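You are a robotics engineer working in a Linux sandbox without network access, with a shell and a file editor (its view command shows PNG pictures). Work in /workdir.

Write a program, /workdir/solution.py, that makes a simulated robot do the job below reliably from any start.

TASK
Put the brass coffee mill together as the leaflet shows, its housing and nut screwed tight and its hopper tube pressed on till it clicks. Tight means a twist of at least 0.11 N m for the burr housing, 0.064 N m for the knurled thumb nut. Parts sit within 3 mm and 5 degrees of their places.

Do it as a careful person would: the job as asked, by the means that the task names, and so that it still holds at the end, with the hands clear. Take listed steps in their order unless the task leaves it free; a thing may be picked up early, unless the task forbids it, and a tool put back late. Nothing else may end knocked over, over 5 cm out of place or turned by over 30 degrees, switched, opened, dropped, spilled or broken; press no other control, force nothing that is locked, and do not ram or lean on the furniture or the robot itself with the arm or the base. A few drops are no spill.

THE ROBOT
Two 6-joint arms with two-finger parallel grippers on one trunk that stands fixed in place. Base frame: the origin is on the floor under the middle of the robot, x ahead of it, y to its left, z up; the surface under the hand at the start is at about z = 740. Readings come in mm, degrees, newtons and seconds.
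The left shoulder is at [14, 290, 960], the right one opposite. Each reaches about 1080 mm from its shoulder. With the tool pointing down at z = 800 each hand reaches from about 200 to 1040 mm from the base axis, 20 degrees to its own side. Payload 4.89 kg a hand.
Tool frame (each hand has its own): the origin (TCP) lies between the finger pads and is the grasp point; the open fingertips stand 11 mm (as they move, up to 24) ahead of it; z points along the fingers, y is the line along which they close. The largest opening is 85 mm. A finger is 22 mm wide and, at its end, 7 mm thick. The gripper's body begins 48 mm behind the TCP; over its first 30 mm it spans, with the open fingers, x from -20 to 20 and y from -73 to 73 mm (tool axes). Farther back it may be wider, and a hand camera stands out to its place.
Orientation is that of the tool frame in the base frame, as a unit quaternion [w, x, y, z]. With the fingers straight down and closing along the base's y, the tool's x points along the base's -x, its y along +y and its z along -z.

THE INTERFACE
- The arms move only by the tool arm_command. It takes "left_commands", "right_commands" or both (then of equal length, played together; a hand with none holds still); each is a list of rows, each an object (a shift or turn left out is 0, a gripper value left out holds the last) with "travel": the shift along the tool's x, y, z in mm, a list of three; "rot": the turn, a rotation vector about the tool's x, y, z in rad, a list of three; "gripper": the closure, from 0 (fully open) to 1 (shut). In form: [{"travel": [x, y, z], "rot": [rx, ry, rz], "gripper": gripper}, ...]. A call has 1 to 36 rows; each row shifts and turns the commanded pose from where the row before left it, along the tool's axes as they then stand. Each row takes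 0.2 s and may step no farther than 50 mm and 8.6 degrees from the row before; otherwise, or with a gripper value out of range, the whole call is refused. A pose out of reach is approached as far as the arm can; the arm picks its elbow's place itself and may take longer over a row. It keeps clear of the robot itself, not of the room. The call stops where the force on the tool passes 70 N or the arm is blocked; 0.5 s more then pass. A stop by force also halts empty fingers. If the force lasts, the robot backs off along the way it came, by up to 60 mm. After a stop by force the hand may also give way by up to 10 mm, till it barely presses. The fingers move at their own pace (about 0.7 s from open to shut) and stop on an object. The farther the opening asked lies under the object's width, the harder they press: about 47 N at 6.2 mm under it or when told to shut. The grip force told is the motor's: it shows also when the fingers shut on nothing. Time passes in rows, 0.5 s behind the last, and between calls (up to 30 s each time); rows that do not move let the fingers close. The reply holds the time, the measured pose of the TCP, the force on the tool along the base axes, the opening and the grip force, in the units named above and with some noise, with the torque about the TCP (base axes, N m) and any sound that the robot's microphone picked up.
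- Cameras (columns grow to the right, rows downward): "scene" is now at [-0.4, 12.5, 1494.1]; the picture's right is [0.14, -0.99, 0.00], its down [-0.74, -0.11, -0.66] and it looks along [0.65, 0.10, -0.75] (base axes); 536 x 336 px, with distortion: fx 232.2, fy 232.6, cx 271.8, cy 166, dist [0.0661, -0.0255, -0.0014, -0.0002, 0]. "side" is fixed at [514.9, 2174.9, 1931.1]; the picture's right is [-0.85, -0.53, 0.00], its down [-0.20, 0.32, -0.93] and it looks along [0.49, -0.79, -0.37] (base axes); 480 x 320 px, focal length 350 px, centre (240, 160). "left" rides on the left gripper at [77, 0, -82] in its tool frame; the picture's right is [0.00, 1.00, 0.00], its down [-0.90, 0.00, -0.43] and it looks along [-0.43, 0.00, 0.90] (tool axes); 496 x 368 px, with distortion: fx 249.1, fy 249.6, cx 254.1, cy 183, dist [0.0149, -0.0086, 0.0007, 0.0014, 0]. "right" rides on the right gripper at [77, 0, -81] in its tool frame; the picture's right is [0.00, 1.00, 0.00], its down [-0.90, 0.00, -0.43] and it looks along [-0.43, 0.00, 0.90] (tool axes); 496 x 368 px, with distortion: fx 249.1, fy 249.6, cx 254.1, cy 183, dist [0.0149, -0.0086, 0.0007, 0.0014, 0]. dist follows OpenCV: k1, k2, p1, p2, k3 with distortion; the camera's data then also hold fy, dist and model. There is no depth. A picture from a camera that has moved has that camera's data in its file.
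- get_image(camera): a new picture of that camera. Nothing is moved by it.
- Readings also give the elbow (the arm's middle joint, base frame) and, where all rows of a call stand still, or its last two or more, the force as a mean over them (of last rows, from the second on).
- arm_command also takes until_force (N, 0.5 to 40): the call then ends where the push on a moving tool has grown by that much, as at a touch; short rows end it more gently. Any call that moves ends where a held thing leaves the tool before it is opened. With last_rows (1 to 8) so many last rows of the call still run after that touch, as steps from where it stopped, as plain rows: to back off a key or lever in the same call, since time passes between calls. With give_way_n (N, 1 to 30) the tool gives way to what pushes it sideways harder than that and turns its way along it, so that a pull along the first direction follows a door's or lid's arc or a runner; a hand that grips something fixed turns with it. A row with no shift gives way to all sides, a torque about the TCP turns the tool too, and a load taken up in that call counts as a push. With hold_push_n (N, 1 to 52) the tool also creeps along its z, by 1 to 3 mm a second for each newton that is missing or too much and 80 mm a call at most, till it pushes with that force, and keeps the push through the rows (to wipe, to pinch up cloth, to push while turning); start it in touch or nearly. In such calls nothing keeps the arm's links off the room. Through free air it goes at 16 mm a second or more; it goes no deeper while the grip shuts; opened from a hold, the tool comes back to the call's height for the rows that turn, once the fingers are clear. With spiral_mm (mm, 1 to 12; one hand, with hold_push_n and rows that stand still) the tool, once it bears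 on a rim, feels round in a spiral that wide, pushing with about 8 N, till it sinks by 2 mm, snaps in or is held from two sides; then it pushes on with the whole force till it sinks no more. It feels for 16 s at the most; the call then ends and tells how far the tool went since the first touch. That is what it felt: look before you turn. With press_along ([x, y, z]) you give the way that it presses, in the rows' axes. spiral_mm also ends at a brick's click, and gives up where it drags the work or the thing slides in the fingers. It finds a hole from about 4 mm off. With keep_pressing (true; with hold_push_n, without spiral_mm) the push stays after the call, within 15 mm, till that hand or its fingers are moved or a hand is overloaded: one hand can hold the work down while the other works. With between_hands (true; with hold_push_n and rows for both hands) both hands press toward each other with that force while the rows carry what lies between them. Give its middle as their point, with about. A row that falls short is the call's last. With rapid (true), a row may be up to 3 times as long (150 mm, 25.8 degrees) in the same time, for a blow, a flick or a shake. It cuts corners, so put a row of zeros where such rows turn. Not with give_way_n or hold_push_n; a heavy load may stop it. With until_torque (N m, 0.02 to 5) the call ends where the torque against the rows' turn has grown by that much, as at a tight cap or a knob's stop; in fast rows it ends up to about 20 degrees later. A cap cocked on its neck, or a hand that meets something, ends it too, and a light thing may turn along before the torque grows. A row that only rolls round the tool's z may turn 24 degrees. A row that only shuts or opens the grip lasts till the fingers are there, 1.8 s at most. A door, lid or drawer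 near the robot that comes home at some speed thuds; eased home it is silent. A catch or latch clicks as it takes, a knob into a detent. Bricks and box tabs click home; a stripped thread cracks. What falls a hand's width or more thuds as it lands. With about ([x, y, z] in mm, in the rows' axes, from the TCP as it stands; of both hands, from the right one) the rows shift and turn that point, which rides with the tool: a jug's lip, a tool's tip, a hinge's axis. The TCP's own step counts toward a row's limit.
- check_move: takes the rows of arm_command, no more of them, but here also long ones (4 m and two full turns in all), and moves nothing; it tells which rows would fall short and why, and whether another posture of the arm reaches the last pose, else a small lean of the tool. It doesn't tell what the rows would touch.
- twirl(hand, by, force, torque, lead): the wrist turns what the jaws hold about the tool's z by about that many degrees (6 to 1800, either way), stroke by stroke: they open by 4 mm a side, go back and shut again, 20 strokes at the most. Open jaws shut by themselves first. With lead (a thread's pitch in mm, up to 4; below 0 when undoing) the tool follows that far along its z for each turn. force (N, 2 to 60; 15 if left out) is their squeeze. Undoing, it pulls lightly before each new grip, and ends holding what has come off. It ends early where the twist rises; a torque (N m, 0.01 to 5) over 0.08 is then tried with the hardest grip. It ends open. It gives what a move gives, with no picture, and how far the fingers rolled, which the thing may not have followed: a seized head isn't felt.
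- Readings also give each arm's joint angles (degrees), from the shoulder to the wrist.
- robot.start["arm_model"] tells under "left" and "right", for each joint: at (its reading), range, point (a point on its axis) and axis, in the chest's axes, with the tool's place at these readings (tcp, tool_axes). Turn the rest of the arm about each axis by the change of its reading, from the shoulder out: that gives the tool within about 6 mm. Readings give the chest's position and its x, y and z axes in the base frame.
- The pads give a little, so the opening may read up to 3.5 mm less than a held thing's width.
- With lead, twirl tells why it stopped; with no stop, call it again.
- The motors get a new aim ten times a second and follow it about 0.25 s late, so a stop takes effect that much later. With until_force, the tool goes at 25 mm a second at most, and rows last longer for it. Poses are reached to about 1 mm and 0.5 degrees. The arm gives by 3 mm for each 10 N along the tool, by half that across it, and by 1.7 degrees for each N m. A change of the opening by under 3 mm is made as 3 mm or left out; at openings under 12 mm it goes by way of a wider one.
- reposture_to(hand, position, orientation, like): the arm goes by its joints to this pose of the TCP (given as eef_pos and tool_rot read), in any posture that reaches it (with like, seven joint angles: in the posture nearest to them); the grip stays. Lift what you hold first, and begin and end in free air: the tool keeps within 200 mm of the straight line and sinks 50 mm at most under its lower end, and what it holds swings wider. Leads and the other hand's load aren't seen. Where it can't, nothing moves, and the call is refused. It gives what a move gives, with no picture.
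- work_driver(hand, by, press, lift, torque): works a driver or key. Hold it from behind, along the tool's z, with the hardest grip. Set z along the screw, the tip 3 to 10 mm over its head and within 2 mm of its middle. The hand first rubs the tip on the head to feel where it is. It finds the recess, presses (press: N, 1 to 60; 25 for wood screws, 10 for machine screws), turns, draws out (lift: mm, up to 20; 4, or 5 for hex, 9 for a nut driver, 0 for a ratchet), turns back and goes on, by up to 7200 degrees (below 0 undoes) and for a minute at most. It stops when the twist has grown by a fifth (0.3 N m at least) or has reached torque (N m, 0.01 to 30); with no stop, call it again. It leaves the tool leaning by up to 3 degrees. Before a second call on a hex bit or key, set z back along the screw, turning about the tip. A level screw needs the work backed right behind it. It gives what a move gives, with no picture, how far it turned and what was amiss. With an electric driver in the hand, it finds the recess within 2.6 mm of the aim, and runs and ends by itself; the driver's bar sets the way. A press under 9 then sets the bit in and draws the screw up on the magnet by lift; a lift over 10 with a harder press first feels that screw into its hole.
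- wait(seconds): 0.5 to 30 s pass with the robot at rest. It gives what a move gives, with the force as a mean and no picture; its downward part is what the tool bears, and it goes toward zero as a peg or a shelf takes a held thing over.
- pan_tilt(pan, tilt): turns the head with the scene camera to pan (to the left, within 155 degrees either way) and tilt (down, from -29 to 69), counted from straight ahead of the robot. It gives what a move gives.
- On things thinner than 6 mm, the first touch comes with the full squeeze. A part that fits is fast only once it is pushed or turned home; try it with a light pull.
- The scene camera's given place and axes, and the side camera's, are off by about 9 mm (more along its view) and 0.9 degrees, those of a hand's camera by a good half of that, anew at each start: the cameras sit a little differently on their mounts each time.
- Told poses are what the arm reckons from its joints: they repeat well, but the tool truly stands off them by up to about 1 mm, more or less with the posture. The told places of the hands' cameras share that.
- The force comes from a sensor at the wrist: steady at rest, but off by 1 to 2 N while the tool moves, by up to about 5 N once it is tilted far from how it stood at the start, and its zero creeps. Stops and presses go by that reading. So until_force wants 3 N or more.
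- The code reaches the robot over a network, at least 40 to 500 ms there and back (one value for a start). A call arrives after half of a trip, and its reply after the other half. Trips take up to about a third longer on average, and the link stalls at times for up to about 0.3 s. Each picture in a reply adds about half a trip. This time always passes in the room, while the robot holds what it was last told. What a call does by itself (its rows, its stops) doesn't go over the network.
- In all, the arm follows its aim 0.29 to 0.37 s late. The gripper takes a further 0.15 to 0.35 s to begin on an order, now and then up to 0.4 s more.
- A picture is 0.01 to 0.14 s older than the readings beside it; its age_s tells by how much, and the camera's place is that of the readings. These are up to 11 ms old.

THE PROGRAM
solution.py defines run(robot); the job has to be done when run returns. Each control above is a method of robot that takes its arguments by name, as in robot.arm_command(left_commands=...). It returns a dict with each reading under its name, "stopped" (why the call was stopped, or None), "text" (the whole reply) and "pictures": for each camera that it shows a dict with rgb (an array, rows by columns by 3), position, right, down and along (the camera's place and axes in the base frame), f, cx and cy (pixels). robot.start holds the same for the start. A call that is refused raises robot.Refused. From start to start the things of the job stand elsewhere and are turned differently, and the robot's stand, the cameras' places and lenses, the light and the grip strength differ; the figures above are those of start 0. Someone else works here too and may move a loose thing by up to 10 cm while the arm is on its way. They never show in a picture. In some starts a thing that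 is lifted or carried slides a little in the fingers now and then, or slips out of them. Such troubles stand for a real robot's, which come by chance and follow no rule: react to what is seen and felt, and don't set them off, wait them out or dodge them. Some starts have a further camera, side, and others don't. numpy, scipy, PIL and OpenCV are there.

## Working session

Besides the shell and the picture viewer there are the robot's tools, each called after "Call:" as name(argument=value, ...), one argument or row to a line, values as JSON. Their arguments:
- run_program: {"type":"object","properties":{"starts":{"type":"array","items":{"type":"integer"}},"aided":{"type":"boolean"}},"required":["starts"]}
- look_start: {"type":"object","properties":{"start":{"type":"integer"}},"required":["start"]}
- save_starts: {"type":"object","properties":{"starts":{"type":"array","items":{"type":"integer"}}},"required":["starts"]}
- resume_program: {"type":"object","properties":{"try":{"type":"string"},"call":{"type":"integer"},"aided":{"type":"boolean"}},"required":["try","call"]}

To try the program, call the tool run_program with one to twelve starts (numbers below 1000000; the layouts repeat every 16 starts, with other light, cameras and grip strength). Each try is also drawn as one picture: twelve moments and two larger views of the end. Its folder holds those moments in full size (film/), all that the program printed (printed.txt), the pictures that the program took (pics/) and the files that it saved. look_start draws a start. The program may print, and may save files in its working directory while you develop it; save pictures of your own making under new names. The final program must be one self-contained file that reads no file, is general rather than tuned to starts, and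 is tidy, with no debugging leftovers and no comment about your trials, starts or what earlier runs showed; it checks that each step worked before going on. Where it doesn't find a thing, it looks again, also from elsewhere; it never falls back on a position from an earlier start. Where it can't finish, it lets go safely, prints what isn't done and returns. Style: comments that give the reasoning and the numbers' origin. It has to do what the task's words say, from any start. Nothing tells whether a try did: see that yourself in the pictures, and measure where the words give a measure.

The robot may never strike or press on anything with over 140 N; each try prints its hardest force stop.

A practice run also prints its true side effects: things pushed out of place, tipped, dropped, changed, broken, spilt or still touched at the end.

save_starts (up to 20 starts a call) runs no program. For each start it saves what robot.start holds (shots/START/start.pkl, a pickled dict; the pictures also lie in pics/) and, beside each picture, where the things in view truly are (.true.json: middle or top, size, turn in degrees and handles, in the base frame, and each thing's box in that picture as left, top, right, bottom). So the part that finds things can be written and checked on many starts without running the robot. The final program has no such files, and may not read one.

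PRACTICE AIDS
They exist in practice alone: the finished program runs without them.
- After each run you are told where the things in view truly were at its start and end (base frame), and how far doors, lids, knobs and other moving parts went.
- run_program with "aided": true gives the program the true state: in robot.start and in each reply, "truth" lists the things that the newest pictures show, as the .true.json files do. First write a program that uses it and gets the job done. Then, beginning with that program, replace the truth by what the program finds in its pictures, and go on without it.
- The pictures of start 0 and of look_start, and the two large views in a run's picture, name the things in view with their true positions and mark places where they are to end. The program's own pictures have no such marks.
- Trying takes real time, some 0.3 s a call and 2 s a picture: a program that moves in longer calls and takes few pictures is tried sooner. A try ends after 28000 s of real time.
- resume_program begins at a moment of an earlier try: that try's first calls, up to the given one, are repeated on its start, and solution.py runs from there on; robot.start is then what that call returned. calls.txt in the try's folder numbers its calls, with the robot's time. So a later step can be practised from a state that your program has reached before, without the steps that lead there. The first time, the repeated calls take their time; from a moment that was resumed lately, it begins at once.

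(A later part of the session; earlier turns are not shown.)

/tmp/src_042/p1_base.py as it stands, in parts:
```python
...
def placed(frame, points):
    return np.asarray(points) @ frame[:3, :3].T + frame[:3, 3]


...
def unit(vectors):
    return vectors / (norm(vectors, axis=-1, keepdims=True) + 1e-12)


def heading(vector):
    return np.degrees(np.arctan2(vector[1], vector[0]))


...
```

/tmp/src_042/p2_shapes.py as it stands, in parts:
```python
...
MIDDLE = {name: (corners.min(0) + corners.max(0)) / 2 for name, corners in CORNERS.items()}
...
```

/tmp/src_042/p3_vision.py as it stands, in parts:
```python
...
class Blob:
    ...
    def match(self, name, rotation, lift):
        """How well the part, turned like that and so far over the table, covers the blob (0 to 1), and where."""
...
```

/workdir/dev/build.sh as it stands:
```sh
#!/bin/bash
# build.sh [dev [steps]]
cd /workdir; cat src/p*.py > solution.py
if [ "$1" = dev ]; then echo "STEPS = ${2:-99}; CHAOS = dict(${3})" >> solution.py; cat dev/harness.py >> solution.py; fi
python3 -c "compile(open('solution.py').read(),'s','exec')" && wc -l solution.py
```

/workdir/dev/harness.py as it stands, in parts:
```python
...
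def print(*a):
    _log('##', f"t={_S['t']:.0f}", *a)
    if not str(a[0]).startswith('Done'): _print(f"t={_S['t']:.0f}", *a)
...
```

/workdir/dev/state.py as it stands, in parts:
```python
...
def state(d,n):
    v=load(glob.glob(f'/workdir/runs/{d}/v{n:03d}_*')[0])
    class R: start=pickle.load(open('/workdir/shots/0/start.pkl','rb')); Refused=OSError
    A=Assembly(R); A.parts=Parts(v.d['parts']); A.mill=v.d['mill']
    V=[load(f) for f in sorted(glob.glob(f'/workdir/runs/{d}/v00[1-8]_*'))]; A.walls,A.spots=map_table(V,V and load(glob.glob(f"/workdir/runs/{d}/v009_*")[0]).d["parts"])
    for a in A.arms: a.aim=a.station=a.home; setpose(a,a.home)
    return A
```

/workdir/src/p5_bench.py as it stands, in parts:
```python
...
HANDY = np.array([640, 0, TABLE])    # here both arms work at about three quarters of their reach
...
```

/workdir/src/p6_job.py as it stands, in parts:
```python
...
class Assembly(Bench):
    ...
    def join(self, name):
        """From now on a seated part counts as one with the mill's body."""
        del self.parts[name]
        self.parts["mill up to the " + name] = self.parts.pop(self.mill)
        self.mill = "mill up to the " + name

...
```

```bash
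cd /workdir && cat dev/harness.py | head -90; ls runs | tail -15; cat runs/043_start246/printed.txt
```

```text
# ======== dev harness (never in the final program)
import pickle as _pk, time as _tm, traceback as _tb, sys as _sys
np.set_printoptions(precision=2, suppress=True, linewidth=200)
_S = {'n': 0, 'calls': 0, 't': 0, 'truth': {}, 'log': None}
_NM = {'mill cup':'cup','burr housing':'housing','burr spindle':'spindle','ring burr':'ring','hopper tube':'tube','domed lid':'lid','mill crank':'crank','knurled thumb nut':'nut','spindle block':'block'}
def _log(*a):
    _S['log'].write(' '.join(map(str, a)) + '\n'); _S['log'].flush()
_print = print
def print(*a):
    _log('##', f"t={_S['t']:.0f}", *a)
    if not str(a[0]).startswith('Done'): _print(f"t={_S['t']:.0f}", *a)
def _P(T): return f"{T[:3,3]} tilt {turn_of(leaning(T[:3,2]))[:2]} hd {heading(T[:3,0]):.1f}"
def _who():
    f = _sys._getframe(2); out = []
    while f and len(out) < 3:
        if f.f_code.co_name not in ('move', 'rise', 'w', '<listcomp>', 'persist'): out.append(f.f_code.co_name)
        f = f.f_back
    return '<'.join(out[:2])
_call = Arm.call
def _c(self, control, **a):
    rows = a.get(self.name + '_commands', []); drop = False
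    if CHAOS and self.load and _who().startswith('travel') and len(rows) > 5 and self.load.name in CHAOS:
        rng = _S.setdefault('rng', np.random.default_rng(int(self.readings['t'] * 1000))); done = _S.setdefault('dropped', set())
        if self.load.name not in done and rng.random() < CHAOS[self.load.name]:
            done.add(self.load.name); k = int(rng.integers(0, len(rows) - 4)); del rows[k + 5:]; drop = True
            rows[k]['gripper'] = max(0, 1 - (self.load.width + 22) / 85.2); _log('## chaos', self.load.name)
    _call(self, control, **a)
    if drop: self.stopped = 'left the (chaos)'; self.aim = self.pose
    pass; r = self.readings; _S['t'] = r['t']; _S['calls'] += 1
    rows = a.get(self.name + '_commands', [])
    T = self.pose
    _log(f"c{_S['calls']} t={r['t']:.1f} {self.name[0]} {_who()} n={len(rows)} p={T[:3,3]} daim={(self.aim-T)[:3,3].round(1)} da={norm(turn_of(inv(self.aim)@T)):.1f} yaw={yaw_of(T):.1f} q7={self.roll:.0f} w={self.opening} g={r[self.name+'_gripper_force']} F={self.force} Tz={r[self.name+'_torque'][2]}",
         ('STOP ' + str(self.stopped)[:70]) if self.stopped else '', ('HEARD ' + str(r.get('heard'))) if r.get('heard') else '')
Arm.call = _c
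def _look(self):
    r = self.robot.get_image(camera=self.name); p = dict(r['pictures'][self.name]); _S['n'] += 1; _S['calls'] += 1
    v = View(p, self.mount, self.pose, self.opening)
    p['rgb'] = cv2.imencode('.png', np.asarray(p['rgb']))[1]
    who = _who(); job = _S['job']
    _pk.dump({'pic': p, 'arm': self.name, 'tool': self.pose, 'opening': self.opening, 'truth': r.get('truth'), 'mount': self.mount.copy(),
              'parts': dict(job.parts), 'load': self.load and tuple(self.load), 'mill': job.mill}, open(f"v{_S['n']:03d}_{who.split('<')[0]}.pkl", 'wb'))
    tr = [f"{_NM[t['name']]} {t['centre'][:2]} z{t['foot_top_z'][0]:.0f} y{t['yaw']:.0f} t{t['tilt']}" for t in r.get('truth') or []
          if t['name'] in _NM and norm(np.array(t['centre'][:2]) - self.pose[:2, 3]) < 100]
    _log(f"v{_S['n']:03d} {who}", '; '.join(tr).replace('.0', ''), f"sq={np.angle(job.square, deg=True) / 4:.0f}")
    for t in r.get('truth') or []:
        if self.load and _NM.get(t['name']) == self.load.name:
            _log('   inhand', self.load.name, np.array(t['centre']) - placed(self.held, MIDDLE[self.load.name]), 'tilt', t['tilt'])
    return v
Arm.look = _look
_locate = locate
def locate(view, shape, guesses, *a, **k):
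    T, s = _locate(view, shape, guesses, *a, **k)
    who = _who()
    if 'detect' not in who:
        name = next((n for n in SHAPES if SHAPES[n] is shape), '?')
        _log(f"   fit {who} {name} s={s:.2f} {_P(T)} moved {(T - guesses[0])[:3,3]}")
    return T, s
_centre = Arm.centre
def w(self, point, place):
    _centre(self, point, place); _log('   miss', (place - placed(self.pose, point))[:2], 'lean', turn_of(leaning(self.held[:3,2]))[:2])
Arm.centre = w
_sits = Assembly.sits; _support = Contour.support
def w(self, *a):
    r = _support(self, *a)
    if 'sits' in _who().split('<')[0] and r.max() > _S['sup'].max(): _S['sup'] = r
    return r
Contour.support = w
def w(self, name, h):
    _S['sup'] = np.zeros(1); r = _sits(self, name, h); s = _S['sup']; _log('   sits', name, r, f'lift {SEAT[name] - h - 3 + s.argmax() / 2} s={s.max():.2f} min {s.min():.2f}'); return r
Assembly.sits = w
_detect = detect
def detect(*a, **k):
    F = _detect(*a, **k)
    for n, T in F.items(): _log('   detect', n, _P(T))
    return F
_init = Assembly.__init__
def _i(self, robot): _init(self, robot); _S['job'] = self
Assembly.__init__ = _i
_steps = Assembly.steps
Assembly.steps = lambda self: _steps(self)[:STEPS]
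_run = run
def run(robot):
    _S['log'] = open('log.txt', 'w'); t0 = _tm.process_time()
    try: _run(robot)
    except Exception: print(_tb.format_exc()[-900:])
    for t in robot.get_image(camera='scene').get('truth') or []:
        if t['name'] in _NM: _log('final', _NM[t['name']], t['centre'], t['yaw'], t['tilt'])
    for a in _S['job'].arms: _log('mount', a.name, a.mount[:3, 3], turn_of(a.mount))
042_start234
042_start235
043_start236
043_start237
043_start238
043_start239
043_start240
043_start241
043_start242
043_start243
043_start244
043_start245
043_start246
043_start247
tmp
t=80 Trying again: the housing is not where it was.
t=341 Trying again: the spindle does not go in.
t=457 Trying again: the tube is not in the fingers.
t=503 Trying again: the tube is nowhere to be seen.
t=505 Trying again: the tube has not been found yet.
t=550 Trying again: the tube is nowhere to be seen.
t=553 Trying again: the tube has not been found yet.
t=596 Trying again: the tube is nowhere to be seen.
t=599 Trying again: the tube has not been found yet.
t=639 Trying again: the tube is nowhere to be seen.
t=642 Trying again: the tube has not been found yet.
t=685 Trying again: the tube is nowhere to be seen.
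t=687 Trying again: the tube has not been found yet.
t=728 Trying again: the tube is nowhere to be seen.
t=730 Trying again: the tube has not been found yet.
t=772 Stopped: the tube is nowhere to be seen. Not done: press the hopper tube on, put the lid on, put the crank on, screw the thumb nut on.
t=780 end cpu 60 calls 450
```

```bash
cd /workdir && dev/build.sh && cp solution.py /tmp/final_a.py && grep -n "open(\|pickle\|truth" solution.py; python3 -m pyflakes solution.py 2>&1 | head
```

```text
1847 solution.py
python3.13: No module named pyflakes
```

Call:
run_program(
  starts=[248,249,250,251,252,253,254,255,256,257,258,259],
)

```text
start 248: the program ran to its end; ended at 745 s after 353 calls; force stops 0; side effects: none; picture: runs/044_start248/film.png
truly, at the start (base frame, mm): mill cup middle [627.0, 138.0, 762.0], turned -147.0 degrees; burr spindle middle [659.0, -31.0, 813.0], turned -117.0 degrees; ring burr middle [528.0, -56.0, 752.0], turned 120.0 degrees; domed lid middle [750.0, 133.0, 750.0], turned 141.0 degrees; mill crank middle [732.0, -210.0, 756.0], turned -124.0 degrees; burr housing middle [704.0, 406.0, 756.0], turned 176.0 degrees; hopper tube middle [601.0, 359.0, 765.0], turned -160.0 degrees; knurled thumb nut middle [821.0, 202.0, 746.0], turned 157.0 degrees; spindle block middle [659.0, -31.0, 749.0], turned -117.0 degrees
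truly, at the end (base frame, mm): mill cup middle [623.0, 140.0, 762.0], turned -143.0 degrees; burr spindle middle [623.0, 140.0, 847.0], turned 79.0 degrees; ring burr middle [623.0, 140.0, 807.0], turned 45.0 degrees; domed lid middle [623.0, 140.0, 881.0], turned 66.0 degrees; mill crank middle [616.0, 104.0, 907.0], turned -102.0 degrees; burr housing middle [623.0, 140.0, 793.0], turned -118.0 degrees; hopper tube middle [623.0, 140.0, 839.0], turned -15.0 degrees; knurled thumb nut middle [624.0, 139.0, 912.0], turned 52.0 degrees
Done: find the parts
Done: stand the cup within reach
Done: screw the burr housing into the cup
Done: put the spindle in
Trying again: the ring is not where it was.
Done: put the ring burr in
Done: press the hopper tube on
Done: put the lid on
Done: put the crank on
Done: screw the thumb nut on

start 249: the program ran to its end; ended at 749 s after 345 calls; force stops 0; side effects: none; picture: runs/044_start249/film.png
truly, at the start (base frame, mm): mill cup middle [643.0, 276.0, 762.0], turned 131.0 degrees; burr spindle middle [729.0, 134.0, 813.0], turned -100.0 degrees; ring burr middle [634.0, 140.0, 752.0], turned -176.0 degrees; domed lid middle [516.0, 318.0, 750.0], turned -148.0 degrees; mill crank middle [775.0, 243.0, 756.0], turned 17.0 degrees; burr housing middle [679.0, 542.0, 756.0], turned -73.0 degrees; hopper tube middle [671.0, 406.0, 765.0], turned 81.0 degrees; knurled thumb nut middle [553.0, 155.0, 746.0], turned 94.0 degrees; spindle block middle [729.0, 135.0, 749.0], turned -100.0 degrees
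truly, at the end (base frame, mm): mill cup middle [640.0, 2.0, 762.0], turned 73.0 degrees; domed lid middle [640.0, 1.0, 881.0], turned -73.0 degrees; mill crank middle [605.0, -8.0, 907.0], turned -166.0 degrees; burr housing middle [640.0, 2.0, 793.0], turned -26.0 degrees; hopper tube middle [640.0, 2.0, 839.0], turned -91.0 degrees; knurled thumb nut middle [639.0, 1.0, 912.0], turned 137.0 degrees
Done: find the parts
Done: stand the cup within reach
Done: screw the burr housing into the cup
Done: put the spindle in
Done: put the ring burr in
Done: press the hopper tube on
Done: put the lid on
Done: put the crank on
Done: screw the thumb nut on

start 250: the program ran to its end; ended at 728 s after 363 calls; force stops 0; side effects: none; picture: runs/044_start250/film.png
truly, at the start (base frame, mm): mill cup middle [704.0, 115.0, 762.0], turned -47.0 degrees; burr spindle middle [664.0, -48.0, 813.0], turned -74.0 degrees; ring burr middle [798.0, 106.0, 752.0], turned 114.0 degrees; domed lid middle [868.0, 237.0, 750.0], turned 139.0 degrees; mill crank middle [563.0, -153.0, 756.0], turned -53.0 degrees; burr housing middle [899.0, 140.0, 756.0], turned 129.0 degrees; hopper tube middle [667.0, 250.0, 765.0], turned -70.0 degrees; knurled thumb nut middle [630.0, 96.0, 746.0], turned 2.0 degrees; spindle block middle [664.0, -48.0, 749.0], turned -74.0 degrees
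truly, at the end (base frame, mm): mill cup middle [558.0, 28.0, 762.0], turned -53.0 degrees; burr spindle middle [558.0, 28.0, 847.0], turned -160.0 degrees; ring burr middle [559.0, 28.0, 807.0], turned 5.0 degrees; domed lid middle [558.0, 28.0, 881.0], turned 16.0 degrees; mill crank middle [524.0, 15.0, 907.0], turned -160.0 degrees; burr housing middle [558.0, 28.0, 793.0], turned 47.0 degrees; hopper tube middle [558.0, 28.0, 839.0], turned 88.0 degrees; knurled thumb nut middle [558.0, 27.0, 912.0], turned -38.0 degrees
Done: find the parts
Done: stand the cup within reach
Done: screw the burr housing into the cup
Done: put the spindle in
Trying again: the ring is not where it was.
Done: put the ring burr in
Done: press the hopper tube on
Done: put the lid on
Done: put the crank on
Done: screw the thumb nut on

start 251: the program ran to its end; ended at 864 s after 389 calls; force stops 0; side effects: none; picture: runs/044_start251/film.png
truly, at the start (base frame, mm): mill cup middle [722.0, 293.0, 762.0], turned -77.0 degrees; burr spindle middle [855.0, -143.0, 813.0], turned -61.0 degrees; ring burr middle [790.0, -52.0, 752.0], turned 23.0 degrees; domed lid middle [886.0, 54.0, 750.0], turned -118.0 degrees; mill crank middle [639.0, -152.0, 756.0], turned -52.0 degrees; burr housing middle [832.0, 169.0, 756.0], turned 73.0 degrees; hopper tube middle [683.0, -20.0, 765.0], turned 114.0 degrees; knurled thumb nut middle [788.0, 30.0, 746.0], turned -150.0 degrees; spindle block middle [855.0, -143.0, 749.0], turned -61.0 degrees
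truly, at the end (base frame, mm): mill cup middle [629.0, 71.0, 762.0], turned -141.0 degrees; burr spindle middle [629.0, 71.0, 847.0], turned 15.0 degrees; ring burr middle [629.0, 71.0, 807.0], turned 32.0 degrees; domed lid middle [629.0, 71.0, 881.0], turned -87.0 degrees; mill crank middle [594.0, 61.0, 907.0], turned -165.0 degrees; burr housing middle [629.0, 71.0, 793.0], turned -111.0 degrees; hopper tube middle [629.0, 71.0, 839.0], turned 162.0 degrees; knurled thumb nut middle [629.0, 71.0, 912.0], turned -160.0 degrees
Done: find the parts
Done: stand the cup within reach
Done: screw the burr housing into the cup
Done: put the spindle in
Done: put the ring burr in
Trying again: the tube is not in the fingers.
Done: press the hopper tube on
Done: put the lid on
Trying again: the crank is not in the fingers.
Done: put the crank on
Done: screw the thumb nut on

start 252: the program ran to its end; ended at 1037 s after 435 calls; force stops 0; side effects: none; picture: runs/044_start252/film.png
truly, at the start (base frame, mm): mill cup middle [674.0, 195.0, 762.0], turned -1.0 degrees; burr spindle middle [756.0, -65.0, 813.0], turned -123.0 degrees; ring burr middle [563.0, -187.0, 752.0], turned -134.0 degrees; domed lid middle [612.0, -43.0, 750.0], turned 53.0 degrees; mill crank middle [831.0, -204.0, 756.0], turned -165.0 degrees; burr housing middle [709.0, 296.0, 756.0], turned 62.0 degrees; hopper tube middle [783.0, 127.0, 765.0], turned 17.0 degrees; knurled thumb nut middle [737.0, -365.0, 746.0], turned 14.0 degrees; spindle block middle [756.0, -65.0, 749.0], turned -123.0 degrees
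truly, at the end (base frame, mm): mill cup middle [658.0, 32.0, 762.0], turned -2.0 degrees; domed lid middle [658.0, 32.0, 881.0], turned -50.0 degrees; mill crank middle [622.0, 25.0, 907.0], turned -169.0 degrees; burr housing middle [658.0, 32.0, 793.0], turned -147.0 degrees; hopper tube middle [658.0, 32.0, 839.0], turned -96.0 degrees; knurled thumb nut middle [657.0, 31.0, 912.0], turned 46.0 degrees
Done: find the parts
Done: stand the cup within reach
Trying again: the housing is not in the fingers.
Done: screw the burr housing into the cup
Done: put the spindle in
Done: put the ring burr in
Done: press the hopper tube on
Trying again: the lid is not in the fingers.
Done: put the lid on
Done: put the crank on
Done: screw the thumb nut on

start 253: the program ran to its end; ended at 811 s after 367 calls; force stops 0; side effects: none; picture: runs/044_start253/film.png
truly, at the start (base frame, mm): mill cup middle [797.0, 163.0, 762.0], turned 80.0 degrees; burr spindle middle [810.0, -191.0, 813.0], turned -73.0 degrees; ring burr middle [599.0, -57.0, 752.0], turned -105.0 degrees; domed lid middle [572.0, 148.0, 750.0], turned 108.0 degrees; mill crank middle [538.0, -406.0, 756.0], turned -103.0 degrees; burr housing middle [761.0, -35.0, 756.0], turned -42.0 degrees; hopper tube middle [611.0, 34.0, 765.0], turned -131.0 degrees; knurled thumb nut middle [837.0, -267.0, 746.0], turned 172.0 degrees; spindle block middle [810.0, -191.0, 749.0], turned -73.0 degrees
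truly, at the end (base frame, mm): mill cup middle [680.0, -67.0, 762.0], turned 132.0 degrees; burr spindle middle [679.0, -67.0, 847.0], turned -86.0 degrees; domed lid middle [679.0, -67.0, 881.0], turned -150.0 degrees; mill crank middle [643.0, -70.0, 907.0], turned -176.0 degrees; burr housing middle [680.0, -67.0, 793.0], turned -65.0 degrees; hopper tube middle [679.0, -67.0, 839.0], turned -91.0 degrees; knurled thumb nut middle [679.0, -67.0, 912.0], turned 11.0 degrees
Done: find the parts
Done: stand the cup within reach
Done: screw the burr housing into the cup
Done: put the spindle in
Done: put the ring burr in
Done: press the hopper tube on
Done: put the lid on
Done: put the crank on
Done: screw the thumb nut on

start 254: the program ran to its end; ended at 994 s after 481 calls; force stops 0; side effects: none; picture: runs/044_start254/film.png
truly, at the start (base frame, mm): mill cup middle [780.0, 32.0, 762.0], turned 124.0 degrees; burr spindle middle [925.0, 21.0, 813.0], turned -50.0 degrees; ring burr middle [693.0, -92.0, 752.0], turned -104.0 degrees; domed lid middle [872.0, 388.0, 750.0], turned 94.0 degrees; mill crank middle [921.0, -212.0, 756.0], turned 65.0 degrees; burr housing middle [705.0, 304.0, 756.0], turned -78.0 degrees; hopper tube middle [913.0, 185.0, 765.0], turned -66.0 degrees; knurled thumb nut middle [964.0, 113.0, 746.0], turned -166.0 degrees
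truly, at the end (base frame, mm): mill cup middle [689.0, 6.0, 762.0], turned 122.0 degrees; ring burr middle [689.0, 6.0, 807.0], turned -112.0 degrees; domed lid middle [689.0, 5.0, 881.0], turned 59.0 degrees; mill crank middle [675.0, -28.0, 907.0], turned -113.0 degrees; burr housing middle [689.0, 6.0, 793.0], turned 23.0 degrees; hopper tube middle [689.0, 6.0, 839.0], turned 31.0 degrees; knurled thumb nut middle [689.0, 5.0, 912.0], turned 15.0 degrees
Done: find the parts
Done: stand the cup within reach
Trying again: the housing is not in the fingers.
Trying again: the housing is not in the fingers.
Done: screw the burr housing into the cup
Trying again: the spindle is not in the fingers.
Done: put the spindle in
Done: put the ring burr in
Done: press the hopper tube on
Done: put the lid on
Trying again: the crank is not in the fingers.
Done: put the crank on
Done: screw the thumb nut on

start 255: the program ran to its end; ended at 906 s after 423 calls; force stops 0; side effects: none; picture: runs/044_start255/film.png
truly, at the start (base frame, mm): mill cup middle [802.0, 173.0, 762.0], turned -159.0 degrees; burr spindle middle [830.0, 30.0, 813.0], turned -103.0 degrees; ring burr middle [650.0, 14.0, 752.0], turned -130.0 degrees; domed lid middle [774.0, 510.0, 750.0], turned 157.0 degrees; mill crank middle [600.0, 219.0, 756.0], turned 56.0 degrees; burr housing middle [848.0, 334.0, 756.0], turned -27.0 degrees; hopper tube middle [689.0, 371.0, 765.0], turned 23.0 degrees; knurled thumb nut middle [950.0, -168.0, 746.0], turned 40.0 degrees; spindle block middle [830.0, 30.0, 749.0], turned -103.0 degrees
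truly, at the end (base frame, mm): mill cup middle [613.0, -59.0, 762.0], turned 165.0 degrees; ring burr middle [613.0, -59.0, 807.0], turned -123.0 degrees; domed lid middle [613.0, -59.0, 881.0], turned 118.0 degrees; mill crank middle [576.0, -62.0, 907.0], turned -176.0 degrees; burr housing middle [613.0, -59.0, 793.0], turned -60.0 degrees; hopper tube middle [613.0, -59.0, 839.0], turned -48.0 degrees; knurled thumb nut middle [612.0, -60.0, 912.0], turned -86.0 degrees
Done: find the parts
Done: stand the cup within reach
Done: screw the burr housing into the cup
Done: put the spindle in
Done: put the ring burr in
Trying again: the tube does not click.
Done: press the hopper tube on
Trying again: the lid is not in the fingers.
Done: put the lid on
Done: put the crank on
Done: screw the thumb nut on

start 256: the program ran to its end; ended at 748 s after 369 calls; force stops 0; side effects: none; picture: runs/044_start256/film.png
truly, at the start (base frame, mm): mill cup middle [888.0, -241.0, 762.0], turned 6.0 degrees; burr spindle middle [818.0, -107.0, 813.0], turned -99.0 degrees; ring burr middle [609.0, 146.0, 752.0], turned -84.0 degrees; domed lid middle [659.0, 332.0, 750.0], turned 157.0 degrees; mill crank middle [688.0, -244.0, 756.0], turned -55.0 degrees; burr housing middle [836.0, 10.0, 756.0], turned -113.0 degrees; hopper tube middle [602.0, 74.0, 765.0], turned -7.0 degrees; knurled thumb nut middle [565.0, -159.0, 746.0], turned -163.0 degrees; spindle block middle [818.0, -107.0, 749.0], turned -99.0 degrees
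truly, at the end (base frame, mm): mill cup middle [640.0, -19.0, 762.0], turned 4.0 degrees; burr spindle middle [639.0, -20.0, 847.0], turned -171.0 degrees; ring burr middle [640.0, -19.0, 807.0], turned -88.0 degrees; domed lid middle [640.0, -20.0, 881.0], turned -99.0 degrees; mill crank middle [604.0, -26.0, 907.0], turned -171.0 degrees; burr housing middle [640.0, -19.0, 793.0], turned 171.0 degrees; hopper tube middle [640.0, -19.0, 839.0], turned 127.0 degrees; knurled thumb nut middle [639.0, -20.0, 912.0], turned 18.0 degrees
Done: find the parts
Done: stand the cup within reach
Trying again: the housing is not where it was.
Done: screw the burr housing into the cup
Done: put the spindle in
Done: put the ring burr in
Done: press the hopper tube on
Done: put the lid on
Done: put the crank on
Done: screw the thumb nut on

start 257: the program ran to its end; ended at 766 s after 358 calls; force stops 0; side effects: none; picture: runs/044_start257/film.png
truly, at the start (base frame, mm): mill cup middle [830.0, 261.0, 762.0], turned 178.0 degrees; burr spindle middle [807.0, -154.0, 813.0], turned -70.0 degrees; ring burr middle [672.0, -62.0, 752.0], turned 77.0 degrees; domed lid middle [762.0, 68.0, 750.0], turned 72.0 degrees; mill crank middle [789.0, -306.0, 756.0], turned -71.0 degrees; burr housing middle [843.0, -51.0, 756.0], turned -63.0 degrees; hopper tube middle [690.0, 222.0, 765.0], turned 138.0 degrees; knurled thumb nut middle [891.0, 104.0, 746.0], turned -115.0 degrees; spindle block middle [807.0, -154.0, 749.0], turned -70.0 degrees
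truly, at the end (base frame, mm): mill cup middle [638.0, 21.0, 762.0], turned 118.0 degrees; burr spindle middle [637.0, 21.0, 847.0], turned 112.0 degrees; ring burr middle [638.0, 22.0, 807.0], turned 76.0 degrees; domed lid middle [638.0, 21.0, 881.0], turned 56.0 degrees; mill crank middle [604.0, 7.0, 907.0], turned -158.0 degrees; burr housing middle [638.0, 21.0, 793.0], turned -122.0 degrees; hopper tube middle [638.0, 21.0, 839.0], turned 46.0 degrees; knurled thumb nut middle [637.0, 20.0, 912.0], turned 115.0 degrees
Done: find the parts
Done: stand the cup within reach
Done: screw the burr housing into the cup
Done: put the spindle in
Done: put the ring burr in
Done: press the hopper tube on
Done: put the lid on
Done: put the crank on
Done: screw the thumb nut on

start 258: the program ran to its end; ended at 703 s after 354 calls; force stops 0; side effects: none; picture: runs/044_start258/film.png
truly, at the start (base frame, mm): mill cup middle [852.0, -196.0, 762.0], turned -36.0 degrees; burr spindle middle [684.0, -5.0, 813.0], turned -101.0 degrees; ring burr middle [588.0, 124.0, 752.0], turned 45.0 degrees; domed lid middle [613.0, 450.0, 750.0], turned -66.0 degrees; mill crank middle [810.0, -89.0, 756.0], turned -20.0 degrees; burr housing middle [715.0, 203.0, 756.0], turned 108.0 degrees; hopper tube middle [848.0, 181.0, 765.0], turned -15.0 degrees; knurled thumb nut middle [721.0, 67.0, 746.0], turned -47.0 degrees; spindle block middle [684.0, -5.0, 749.0], turned -101.0 degrees
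truly, at the end (base frame, mm): mill cup middle [557.0, 30.0, 762.0], turned -23.0 degrees; burr spindle middle [557.0, 31.0, 847.0], turned -148.0 degrees; ring burr middle [557.0, 30.0, 807.0], turned 60.0 degrees; domed lid middle [557.0, 31.0, 881.0], turned -36.0 degrees; mill crank middle [538.0, 62.0, 907.0], turned 122.0 degrees; burr housing middle [557.0, 30.0, 793.0], turned -149.0 degrees; hopper tube middle [557.0, 30.0, 839.0], turned -144.0 degrees; knurled thumb nut middle [557.0, 31.0, 912.0], turned 2.0 degrees
Done: find the parts
Done: stand the cup within reach
Done: screw the burr housing into the cup
Done: put the spindle in
Done: put the ring burr in
Done: press the hopper tube on
Done: put the lid on
Done: put the crank on
Done: screw the thumb nut on

start 259: the program ran to its end; ended at 787 s after 362 calls; force stops 0; side effects: none; picture: runs/044_start259/film.png
truly, at the start (base frame, mm): mill cup middle [815.0, -75.0, 762.0], turned 157.0 degrees; burr spindle middle [957.0, 9.0, 813.0], turned -69.0 degrees; ring burr middle [838.0, 46.0, 752.0], turned 167.0 degrees; domed lid middle [686.0, 90.0, 750.0], turned -143.0 degrees; mill crank middle [905.0, -259.0, 756.0], turned -167.0 degrees; burr housing middle [682.0, 1.0, 756.0], turned 145.0 degrees; hopper tube middle [903.0, 228.0, 765.0], turned 134.0 degrees; knurled thumb nut middle [924.0, 125.0, 746.0], turned 69.0 degrees
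truly, at the end (base frame, mm): mill cup middle [676.0, -102.0, 762.0], turned 145.0 degrees; burr spindle middle [676.0, -102.0, 847.0], turned -85.0 degrees; ring burr middle [676.0, -102.0, 807.0], turned -152.0 degrees; domed lid middle [676.0, -102.0, 881.0], turned -127.0 degrees; mill crank middle [640.0, -106.0, 907.0], turned -174.0 degrees; burr housing middle [676.0, -102.0, 793.0], turned -179.0 degrees; hopper tube middle [676.0, -102.0, 839.0], turned 49.0 degrees; knurled thumb nut middle [675.0, -102.0, 912.0], turned -72.0 degrees
Done: find the parts
Done: stand the cup within reach
Done: screw the burr housing into the cup
Done: put the spindle in
Done: put the ring burr in
Done: press the hopper tube on
Done: put the lid on
Done: put the crank on
Done: screw the thumb nut on
```

```bash
cd /workdir; cp /tmp/final_a.py dev/final_a.py; ls runs/044_start255 runs/044_start255/film | head -30; head -c 600 runs/044_start255/calls.txt; wc runs/044_start255/calls.txt
```

```text
runs/044_start255:
calls.txt
film
film.png
pics
printed.txt
solution.py

runs/044_start255/film:
00_0s.png
01_26s.png
02_78s.png
03_110s.png
04_146s.png
05_210s.png
06_268s.png
07_392s.png
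08_484s.png
09_602s.png
10_825s.png
11_906s.png
1 4.3 s arm_command
2 6.8 s arm_command
3 9.2 s arm_command
4 9.4 s get_image
5 13.5 s arm_command
6 13.7 s get_image
7 17.2 s arm_command
8 17.5 s get_image
9 19.7 s arm_command
10 20.0 s get_image
11 24.1 s arm_command
12 26.4 s arm_command
13 27.7 s arm_command
14 28.0 s get_image
15 32.1 s arm_command
16 32.3 s get_image
17 35.8 s arm_command
18 36.0 s get_image
19 38.3 s arm_command
20 39.7 s arm_command
21 39.9 s get_image
22 56.4 s arm_command
23 61.8 s arm_command
24 62.0 s get_image
25 63.4 s arm_command
26 66.6 s arm_command
27 66.8 s get_image
28 69.4 s arm_command
29 71.0 s arm_com 423 1692 9819 runs/044_start255/calls.txt
```

View /workdir/runs/044_start255/film.png

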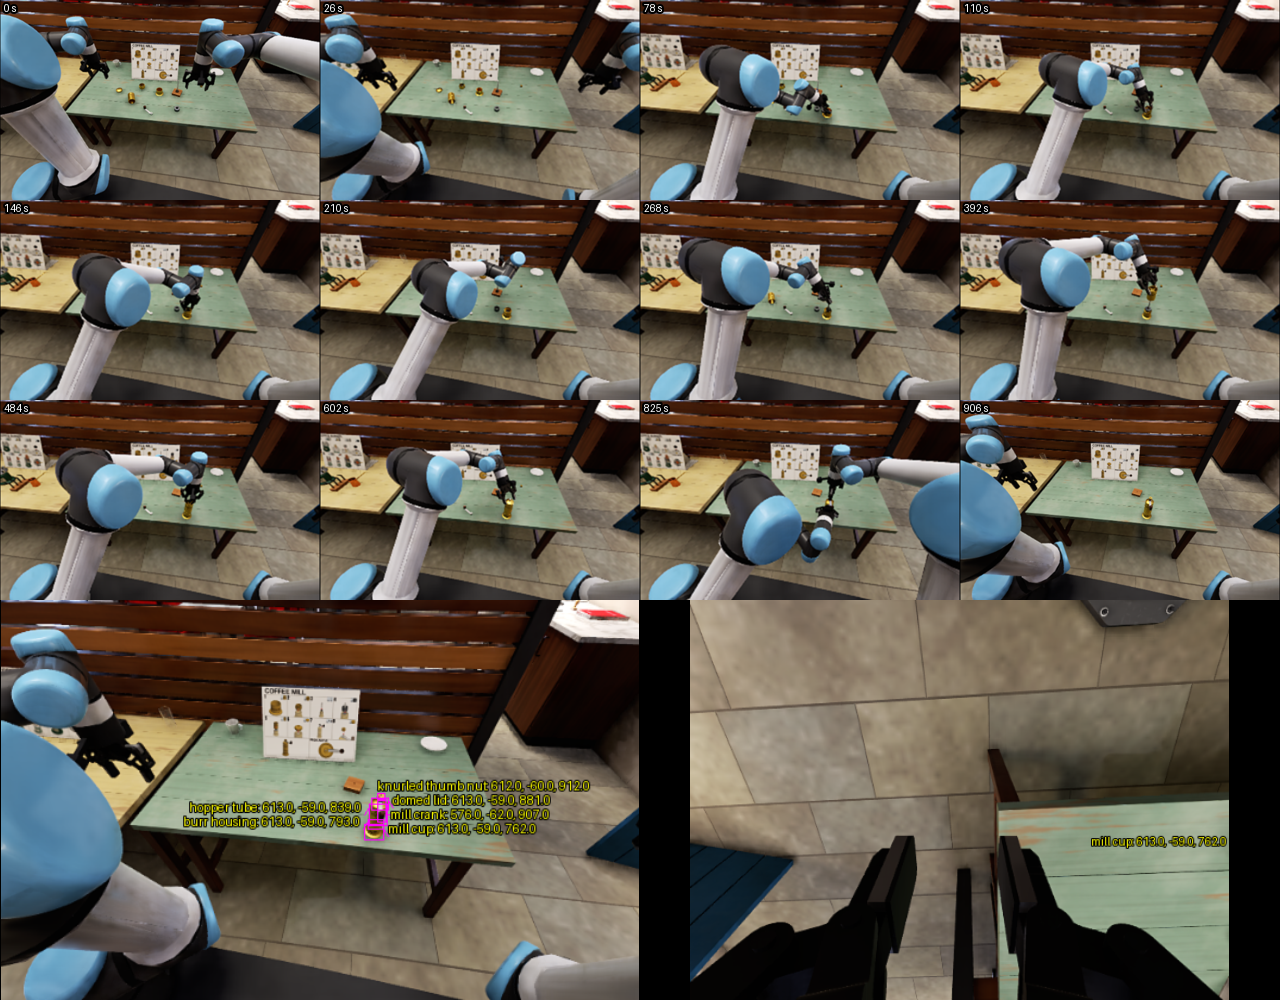

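```bash
cd /workdir && cat dev/off.py | head -40; cat dev/state.py | head -40; grep -n "tube" runs/043_start246/log.txt | head -12 | cut -c1-220; grep -n -A8 "take<shift" runs/043_start246/log.txt | tail -12 | cut -c1-200
```

```text
# offline helpers: exec the sources, load pickled views
import glob, pickle, sys, os
for _f in sorted(glob.glob('/workdir/src/p*.py')): exec(compile(open(_f).read(), _f, 'exec'))
np.set_printoptions(precision=2, suppress=True, linewidth=170)
NAMES={'mill cup':'cup','burr housing':'housing','burr spindle':'spindle','ring burr':'ring','hopper tube':'tube','domed lid':'lid','mill crank':'crank','knurled thumb nut':'nut','spindle block':'block'}
HT={'cup':45,'housing':33,'spindle':136,'ring':24,'tube':75,'lid':21,'crank':32,'nut':13,'block':19}
def true_pose(t):
    n=NAMES[t['name']]; R=turn(t['yaw']*Z); c=np.array(t['centre'],float)
    if t['tilt']>45 or n=='tube' and t['foot_top_z'][1]-t['foot_top_z'][0]<60: R=R@turn(90*Y); return pose(c-R[:,2]*HT[n]/2,R)
    c[2]=t['foot_top_z'][0]
    if n=='crank': c-=35.3*R[:,0]
    return pose(c,R)
def load(f,mounts=None):
    d=pickle.load(open(f,'rb')); p=dict(d['pic'])
    if p['rgb'].ndim!=3: p['rgb']=cv2.imdecode(p['rgb'],1)
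    m=d.get('mount',np.eye(4)) if mounts is None else mounts[d['arm']]
    v=View(p,m,d['tool'],d['opening']); v.arm=d['arm']; v.file=f; v.d=d; v.opening=d['opening']
    v.truth={NAMES[t['name']]:true_pose(t) for t in d.get('truth') or [] if t['name'] in NAMES}
    return v
def tile(v,contours,half=None,size=420,label='',centre=None,gaps=True):
    px=np.vstack([c.pixels for c in contours]); c=(px.min(0)+px.max(0))/2 if centre is None else np.array(centre,float)
    half=half or (px.max(0)-px.min(0)).max()/2+8; s=size/(2*half)
    A=np.array([[-s,0,size/2+s*c[0]],[0,-s,size/2+s*c[1]]])
    im=cv2.warpAffine((255*(v.rgb[...,::-1]/255)**.8).astype(np.uint8),A,(size,size),flags=cv2.INTER_CUBIC)
    for k,cn in enumerate(contours):
        for p in cn.pixels@A[:,:2].T+A[:,2]: cv2.circle(im,tuple(np.round(p*16).astype(int).tolist()),14,[(255,0,0),(255,0,255),(0,0,255),(255,255,0)][k%4],-1,cv2.LINE_AA,4)
    cv2.putText(im,label,(3,13),0,.45,(0,255,255),1,cv2.LINE_AA); return im
def sheet(ims,cols,out='/tmp/m.png'):
    H=max(i.shape[0] for i in ims); W=max(i.shape[1] for i in ims); M=np.zeros((-(-len(ims)//cols)*H,cols*W,3),np.uint8)
    for k,im in enumerate(ims): M[k//cols*H:k//cols*H+im.shape[0],k%cols*W:k%cols*W+im.shape[1]]=im
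    cv2.imwrite(out,M)
# state(file) -> Assembly with the believed state of that picture (mock arms)
exec(open('/workdir/dev/mock.py').read().split("if __name__")[0])
def state(d,n):
    v=load(glob.glob(f'/workdir/runs/{d}/v{n:03d}_*')[0])
    class R: start=pickle.load(open('/workdir/shots/0/start.pkl','rb')); Refused=OSError
    A=Assembly(R); A.parts=Parts(v.d['parts']); A.mill=v.d['mill']
    V=[load(f) for f in sorted(glob.glob(f'/workdir/runs/{d}/v00[1-8]_*'))]; A.walls,A.spots=map_table(V,V and load(glob.glob(f"/workdir/runs/{d}/v009_*")[0]).d["parts"])
    for a in A.arms: a.aim=a.station=a.home; setpose(a,a.home)
    return A
25:   detect tube [646.29  -5.26 765.45] tilt [-88.83  14.44] hd 80.8
310:   fit spot<reach_for tube s=0.51 [646.23  -5.42 765.78] tilt [-88.58  15.92] hd 79.8 moved [ 3.77 -0.98  0.33]
314:   fit spot<reach_for tube s=0.56 [646.18  -4.79 765.97] tilt [-88.52  16.24] hd 79.6 moved [ 3.77 -0.27  0.18]
319:## t=457 Trying again: the tube is not in the fingers.
347:## t=503 Trying again: the tube is nowhere to be seen.
350:## t=505 Trying again: the tube has not been found yet.
380:## t=550 Trying again: the tube is nowhere to be seen.
383:## t=553 Trying again: the tube has not been found yet.
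413:## t=596 Trying again: the tube is nowhere to be seen.
416:## t=599 Trying again: the tube has not been found yet.
443:## t=639 Trying again: the tube is nowhere to be seen.
446:## t=642 Trying again: the tube has not been found yet.
46-c32 t=71.1 r travel<travel n=24 p=[ 430.8 -560.4 1060.3] daim=[-0.8  0.4 -0.3] da=0.3 yaw=0.2 q7=-40 w=67.2 g=0.0 F=[ 0.29  0.   -0.07] Tz=0.01  
47-c33 t=72.2 r trim<travel n=2 p=[ 430.9 -560.4 1060.3] daim=[-0.9  0.4 -0.3] da=0.3 yaw=0.1 q7=-40 w=67.2 g=0.0 F=[ 0.5  0.7 -0.1] Tz=0.0  
--
317:c241 t=454.2 l take<shift n=3 p=[653.5  34.7 800.1] daim=[0.  0.5 0.6] da=0.3 yaw=-100.4 q7=90 w=50.8 g=49.4 F=[-0.9  0.7 -2.2] Tz=0.08  
318-c242 t=457.4 l travel<put_down n=28 p=[654.3  36.4 820.8] daim=[0. 0. 0.] da=0.0 yaw=-92.0 q7=78 w=0.0 g=34.6 F=[-0.84  0.28  0.11] Tz=0.06 STOP stopped in row 5 (left hand): the held thing left t
319-## t=457 Trying again: the tube is not in the fingers.
320-c243 t=458.7 l jaws<release n=1 p=[654.3  36.4 820.8] daim=[0. 0. 0.] da=0.0 yaw=-92.0 q7=78 w=16.0 g=0.1 F=[-0.96  0.16  0.08] Tz=0.07  
321-c244 t=459.6 r jaws<release n=1 p=[ 430.2 -559.4 1060. ] daim=[-0.2 -0.6  0. ] da=0.2 yaw=0.0 q7=-40 w=85.3 g=0.0 F=[0.31 0.2  0.62] Tz=0.01  
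322-c245 t=465.1 l travel<overview n=24 p=[ 625.4   -3.4 1039.3] daim=[-1.1 -0.2  0.7] da=0.3 yaw=0.2 q7=-26 w=85.3 g=0.0 F=[ 0.13 -0.28  0.2 ] Tz=0.01  
323-c246 t=466.1 l trim<travel n=2 p=[ 624.1   -4.5 1040.6] daim=[ 0.2  0.9 -0.6] da=0.3 yaw=0.2 q7=-26 w=85.3 g=0.1 F=[ 0.4 -0.1  0.3] Tz=0.01  
324-v045 overview<find  sq=-37
325-c248 t=468.4 l travel<overview n=7 p=[ 583.3   76.  1040.9] daim=[ 1.   0.4 -0.9] da=0.3 yaw=0.2 q7=-21 w=85.3 g=0.1 F=[-0.07  0.55 -0.5 ] Tz=0.01  
```

```bash
cd /workdir && grep -h "fit_tube" runs/04[23]*/log.txt | grep -i "snap" | sed 's/.*F=/F=/' | cut -c1-60 | tr '\n' ';' | cut -c1-1500; echo; grep -l "does not click" runs/0[34]*/printed.txt
```

```text
F=[-1.55 -1.67 27.25] Tz=0.01  HEARD snap;F=[-2.82  2.06 25.16] Tz=0.04  HEARD snap;F=[-0.65  1.28 19.08] Tz=-0.02  HEARD snap;F=[-2.51  0.69 32.41] Tz=0.02  HEARD snap;F=[-1.6  -0.81 19.44] Tz=0.02  HEARD snap;F=[-1.93  1.74 33.7 ] Tz=-0.02  HEARD snap;F=[-0.77  4.23 16.67] Tz=0.0  HEARD snap;F=[-1.77  1.64 24.63] Tz=0.02  HEARD snap;F=[-1.18 -3.23 34.61] Tz=0.01  HEARD snap;F=[-2.81  0.31 18.38] Tz=0.01  HEARD snap;F=[-3.74  2.01 33.35] Tz=0.02  HEARD snap;F=[-1.77 -0.45 23.83] Tz=0.01  HEARD snap;F=[-1.08 -0.46 16.72] Tz=0.02  HEARD snap;F=[-1.36 -0.8  26.31] Tz=0.03  HEARD snap;F=[-0.62  0.5  32.51] Tz=-0.01  HEARD snap;F=[-1.82  0.66 16.74] Tz=0.03  HEARD snap;F=[-0.62  2.03 24.75] Tz=0.01  HEARD snap;F=[-3.01  1.09 25.85] Tz=0.0  HEARD snap;F=[-4.64  2.85 20.53] Tz=-0.02  HEARD snap;F=[ 0.02  1.5  24.45] Tz=0.02  HEARD snap;F=[-2.67 -1.32 26.16] Tz=-0.01  HEARD snap;F=[-2.3   1.9  31.68] Tz=0.01  HEARD snap;F=[-4.39  0.9  17.92] Tz=0.03  HEARD snap;

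runs/034_start109/printed.txt
runs/044_start255/printed.txt
```

```bash
cd /workdir && cat > dev/fdist.py <<'EOF'
# per part: how far from the hand a slipped part was found, and the hand's height
import glob,re,sys,numpy as np,collections
D=collections.defaultdict(list)
for g in sys.argv[1:]:
  for f in sorted(glob.glob(f'/workdir/runs/{g}/log.txt')):
    L=open(f).read().split('\n')
    for i,l in enumerate(L):
        m=re.match(r'## .*the (\w+) is not in the fingers',l)
        if not m: continue
        n=m[1]; c=next(x for x in L[i::-1] if x.startswith('c'))
        if 'chaos' in c: continue
        p=np.array(re.search(r'p=\[(.*?)\]',c)[1].split(),float)
        q=None
        for x in L[i+1:]:
            if x.startswith('##') or 'reach_for' in x: break
            k=re.match(rf'   detect {n} \[(.*?)\]',x)
            if k: q=np.array(k[1].split(),float)
        D[n].append((int(p[2]-740),-1 if q is None else int(np.hypot(*(q-p)[:2])),c.split()[3].split('<')[-1][:3]))
for n in D: print(n,' '.join(f'{w}{h}:{d}' for h,d,w in sorted(D[n])))
EOF
python3 dev/fdist.py '03[3579]*' '04[23]*'
cat > /tmp/edge.py <<'EOF'
exec(open('/workdir/dev/state.py').read())
for s in range(224,240):
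    d=glob.glob(f'/workdir/runs/04[23]_start{s}')[0].split('/')[-1]
    A=state(d,9); S=A.spots; t=placed(A.parts['tube'],MIDDLE['tube'])
    row=lambda y:S[abs(S[:,1]-y)<6][:,0]
    inl=lambda p:S[norm((S-p)[:,:2],axis=1)<200].mean(0)
    print(s%16,'front',row(0).min()-60,'back',row(0).max()+60,'tube',t[:2].round(),'to edge',round(t[0]-row(t[1]).min()+60),'axis',round(heading(A.parts['tube'][:3,2])),'inland',inl(t+50*unit(HANDY-t))[:2].round(),'handy',inl(HANDY)[:2].round())
EOF
python3 /tmp/edge.py
```

```text
lid fet51:6 bri51:54 bri51:57 fet52:5 bri80:34 bri81:44
cup put68:24 put77:32 put105:57 put107:2
tube shi60:50 shi60:63 shi69:45 put80:-1 put80:50 put80:65 put80:82 put83:86 put84:6 put115:-1 bri145:5 bri280:256
housing fet56:5 bri56:20 bri56:25 fet57:5 fet57:16 bri57:65 fet58:14 bri58:42 bri86:20 bri86:56 bri87:40 bri87:56 bri88:42 bri111:58 bri112:170 bri143:15
crank fet52:14 fet52:809 fet53:4 fet53:6 fet53:9 bri53:22 bri53:62 bri55:12 unl56:29 bri62:5 bri178:35 bri209:114 put234:168 bri234:314
ring bri55:5 fet55:7 fet55:9 bri97:15 bri231:87
nut tak29:9 bri52:12 bri52:48 bri53:16 bri53:35 bri53:54 bri53:56 bri83:-1 bri83:23 bri194:40
spindle tak48:52 put106:79 bri178:-1
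0 front 500.0 back 960.0 tube [605.  75.] to edge 125 axis -7 inland [668.  36.] handy [678.   4.]
1 front 540.0 back 1000.0 tube [689. 223.] to edge 159 axis 138 inland [715. 176.] handy [697.   0.]
2 front 490.0 back 940.0 tube [847. 181.] to edge 357 axis -15 inland [759. 144.] handy [677.  -1.]
3 front 620.0 back 1100.0 tube [902. 227.] to edge 292 axis 133 inland [863. 195.] handy [742.   4.]
4 front 450.0 back 920.0 tube [511. -10.] to edge 61 axis 89 inland [615.  -2.] handy [658.   2.]
5 front 480.0 back 910.0 tube [764. 347.] to edge 304 axis -15 inland [712. 302.] handy [671.   1.]
6 front 610.0 back 1080.0 tube [652.  30.] to edge 52 axis 81 inland [732.   1.] handy [732.   7.]
7 front 450.0 back 930.0 tube [682. 128.] to edge 232 axis 49 inland [677.  82.] handy [660.  -1.]
8 front 450.0 back 880.0 tube [601. 359.] to edge 181 axis -159 inland [631. 310.] handy [658.  -0.]
9 front 490.0 back 1180.0 tube [670. 407.] to edge 220 axis 81 inland [677. 358.] handy [678.   2.]
10 front 500.0 back 950.0 tube [668. 250.] to edge 188 axis -69 inland [685. 201.] handy [676.   1.]
11 front 570.0 back 1010.0 tube [682. -23.] to edge 112 axis 116 inland [714.  -2.] handy [712.   1.]
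12 front 510.0 back 950.0 tube [783. 129.] to edge 263 axis 17 inland [742.  97.] handy [684.  -4.]
13 front 480.0 back 910.0 tube [615.  35.] to edge 135 axis -131 inland [673.  -1.] handy [673.  -2.]
14 front 630.0 back 1040.0 tube [907. 182.] to edge 307 axis -67 inland [832. 150.] handy [742.  12.]
15 front 540.0 back 1020.0 tube [687. 371.] to edge 177 axis 23 inland [711. 324.] handy [702.   3.]
```

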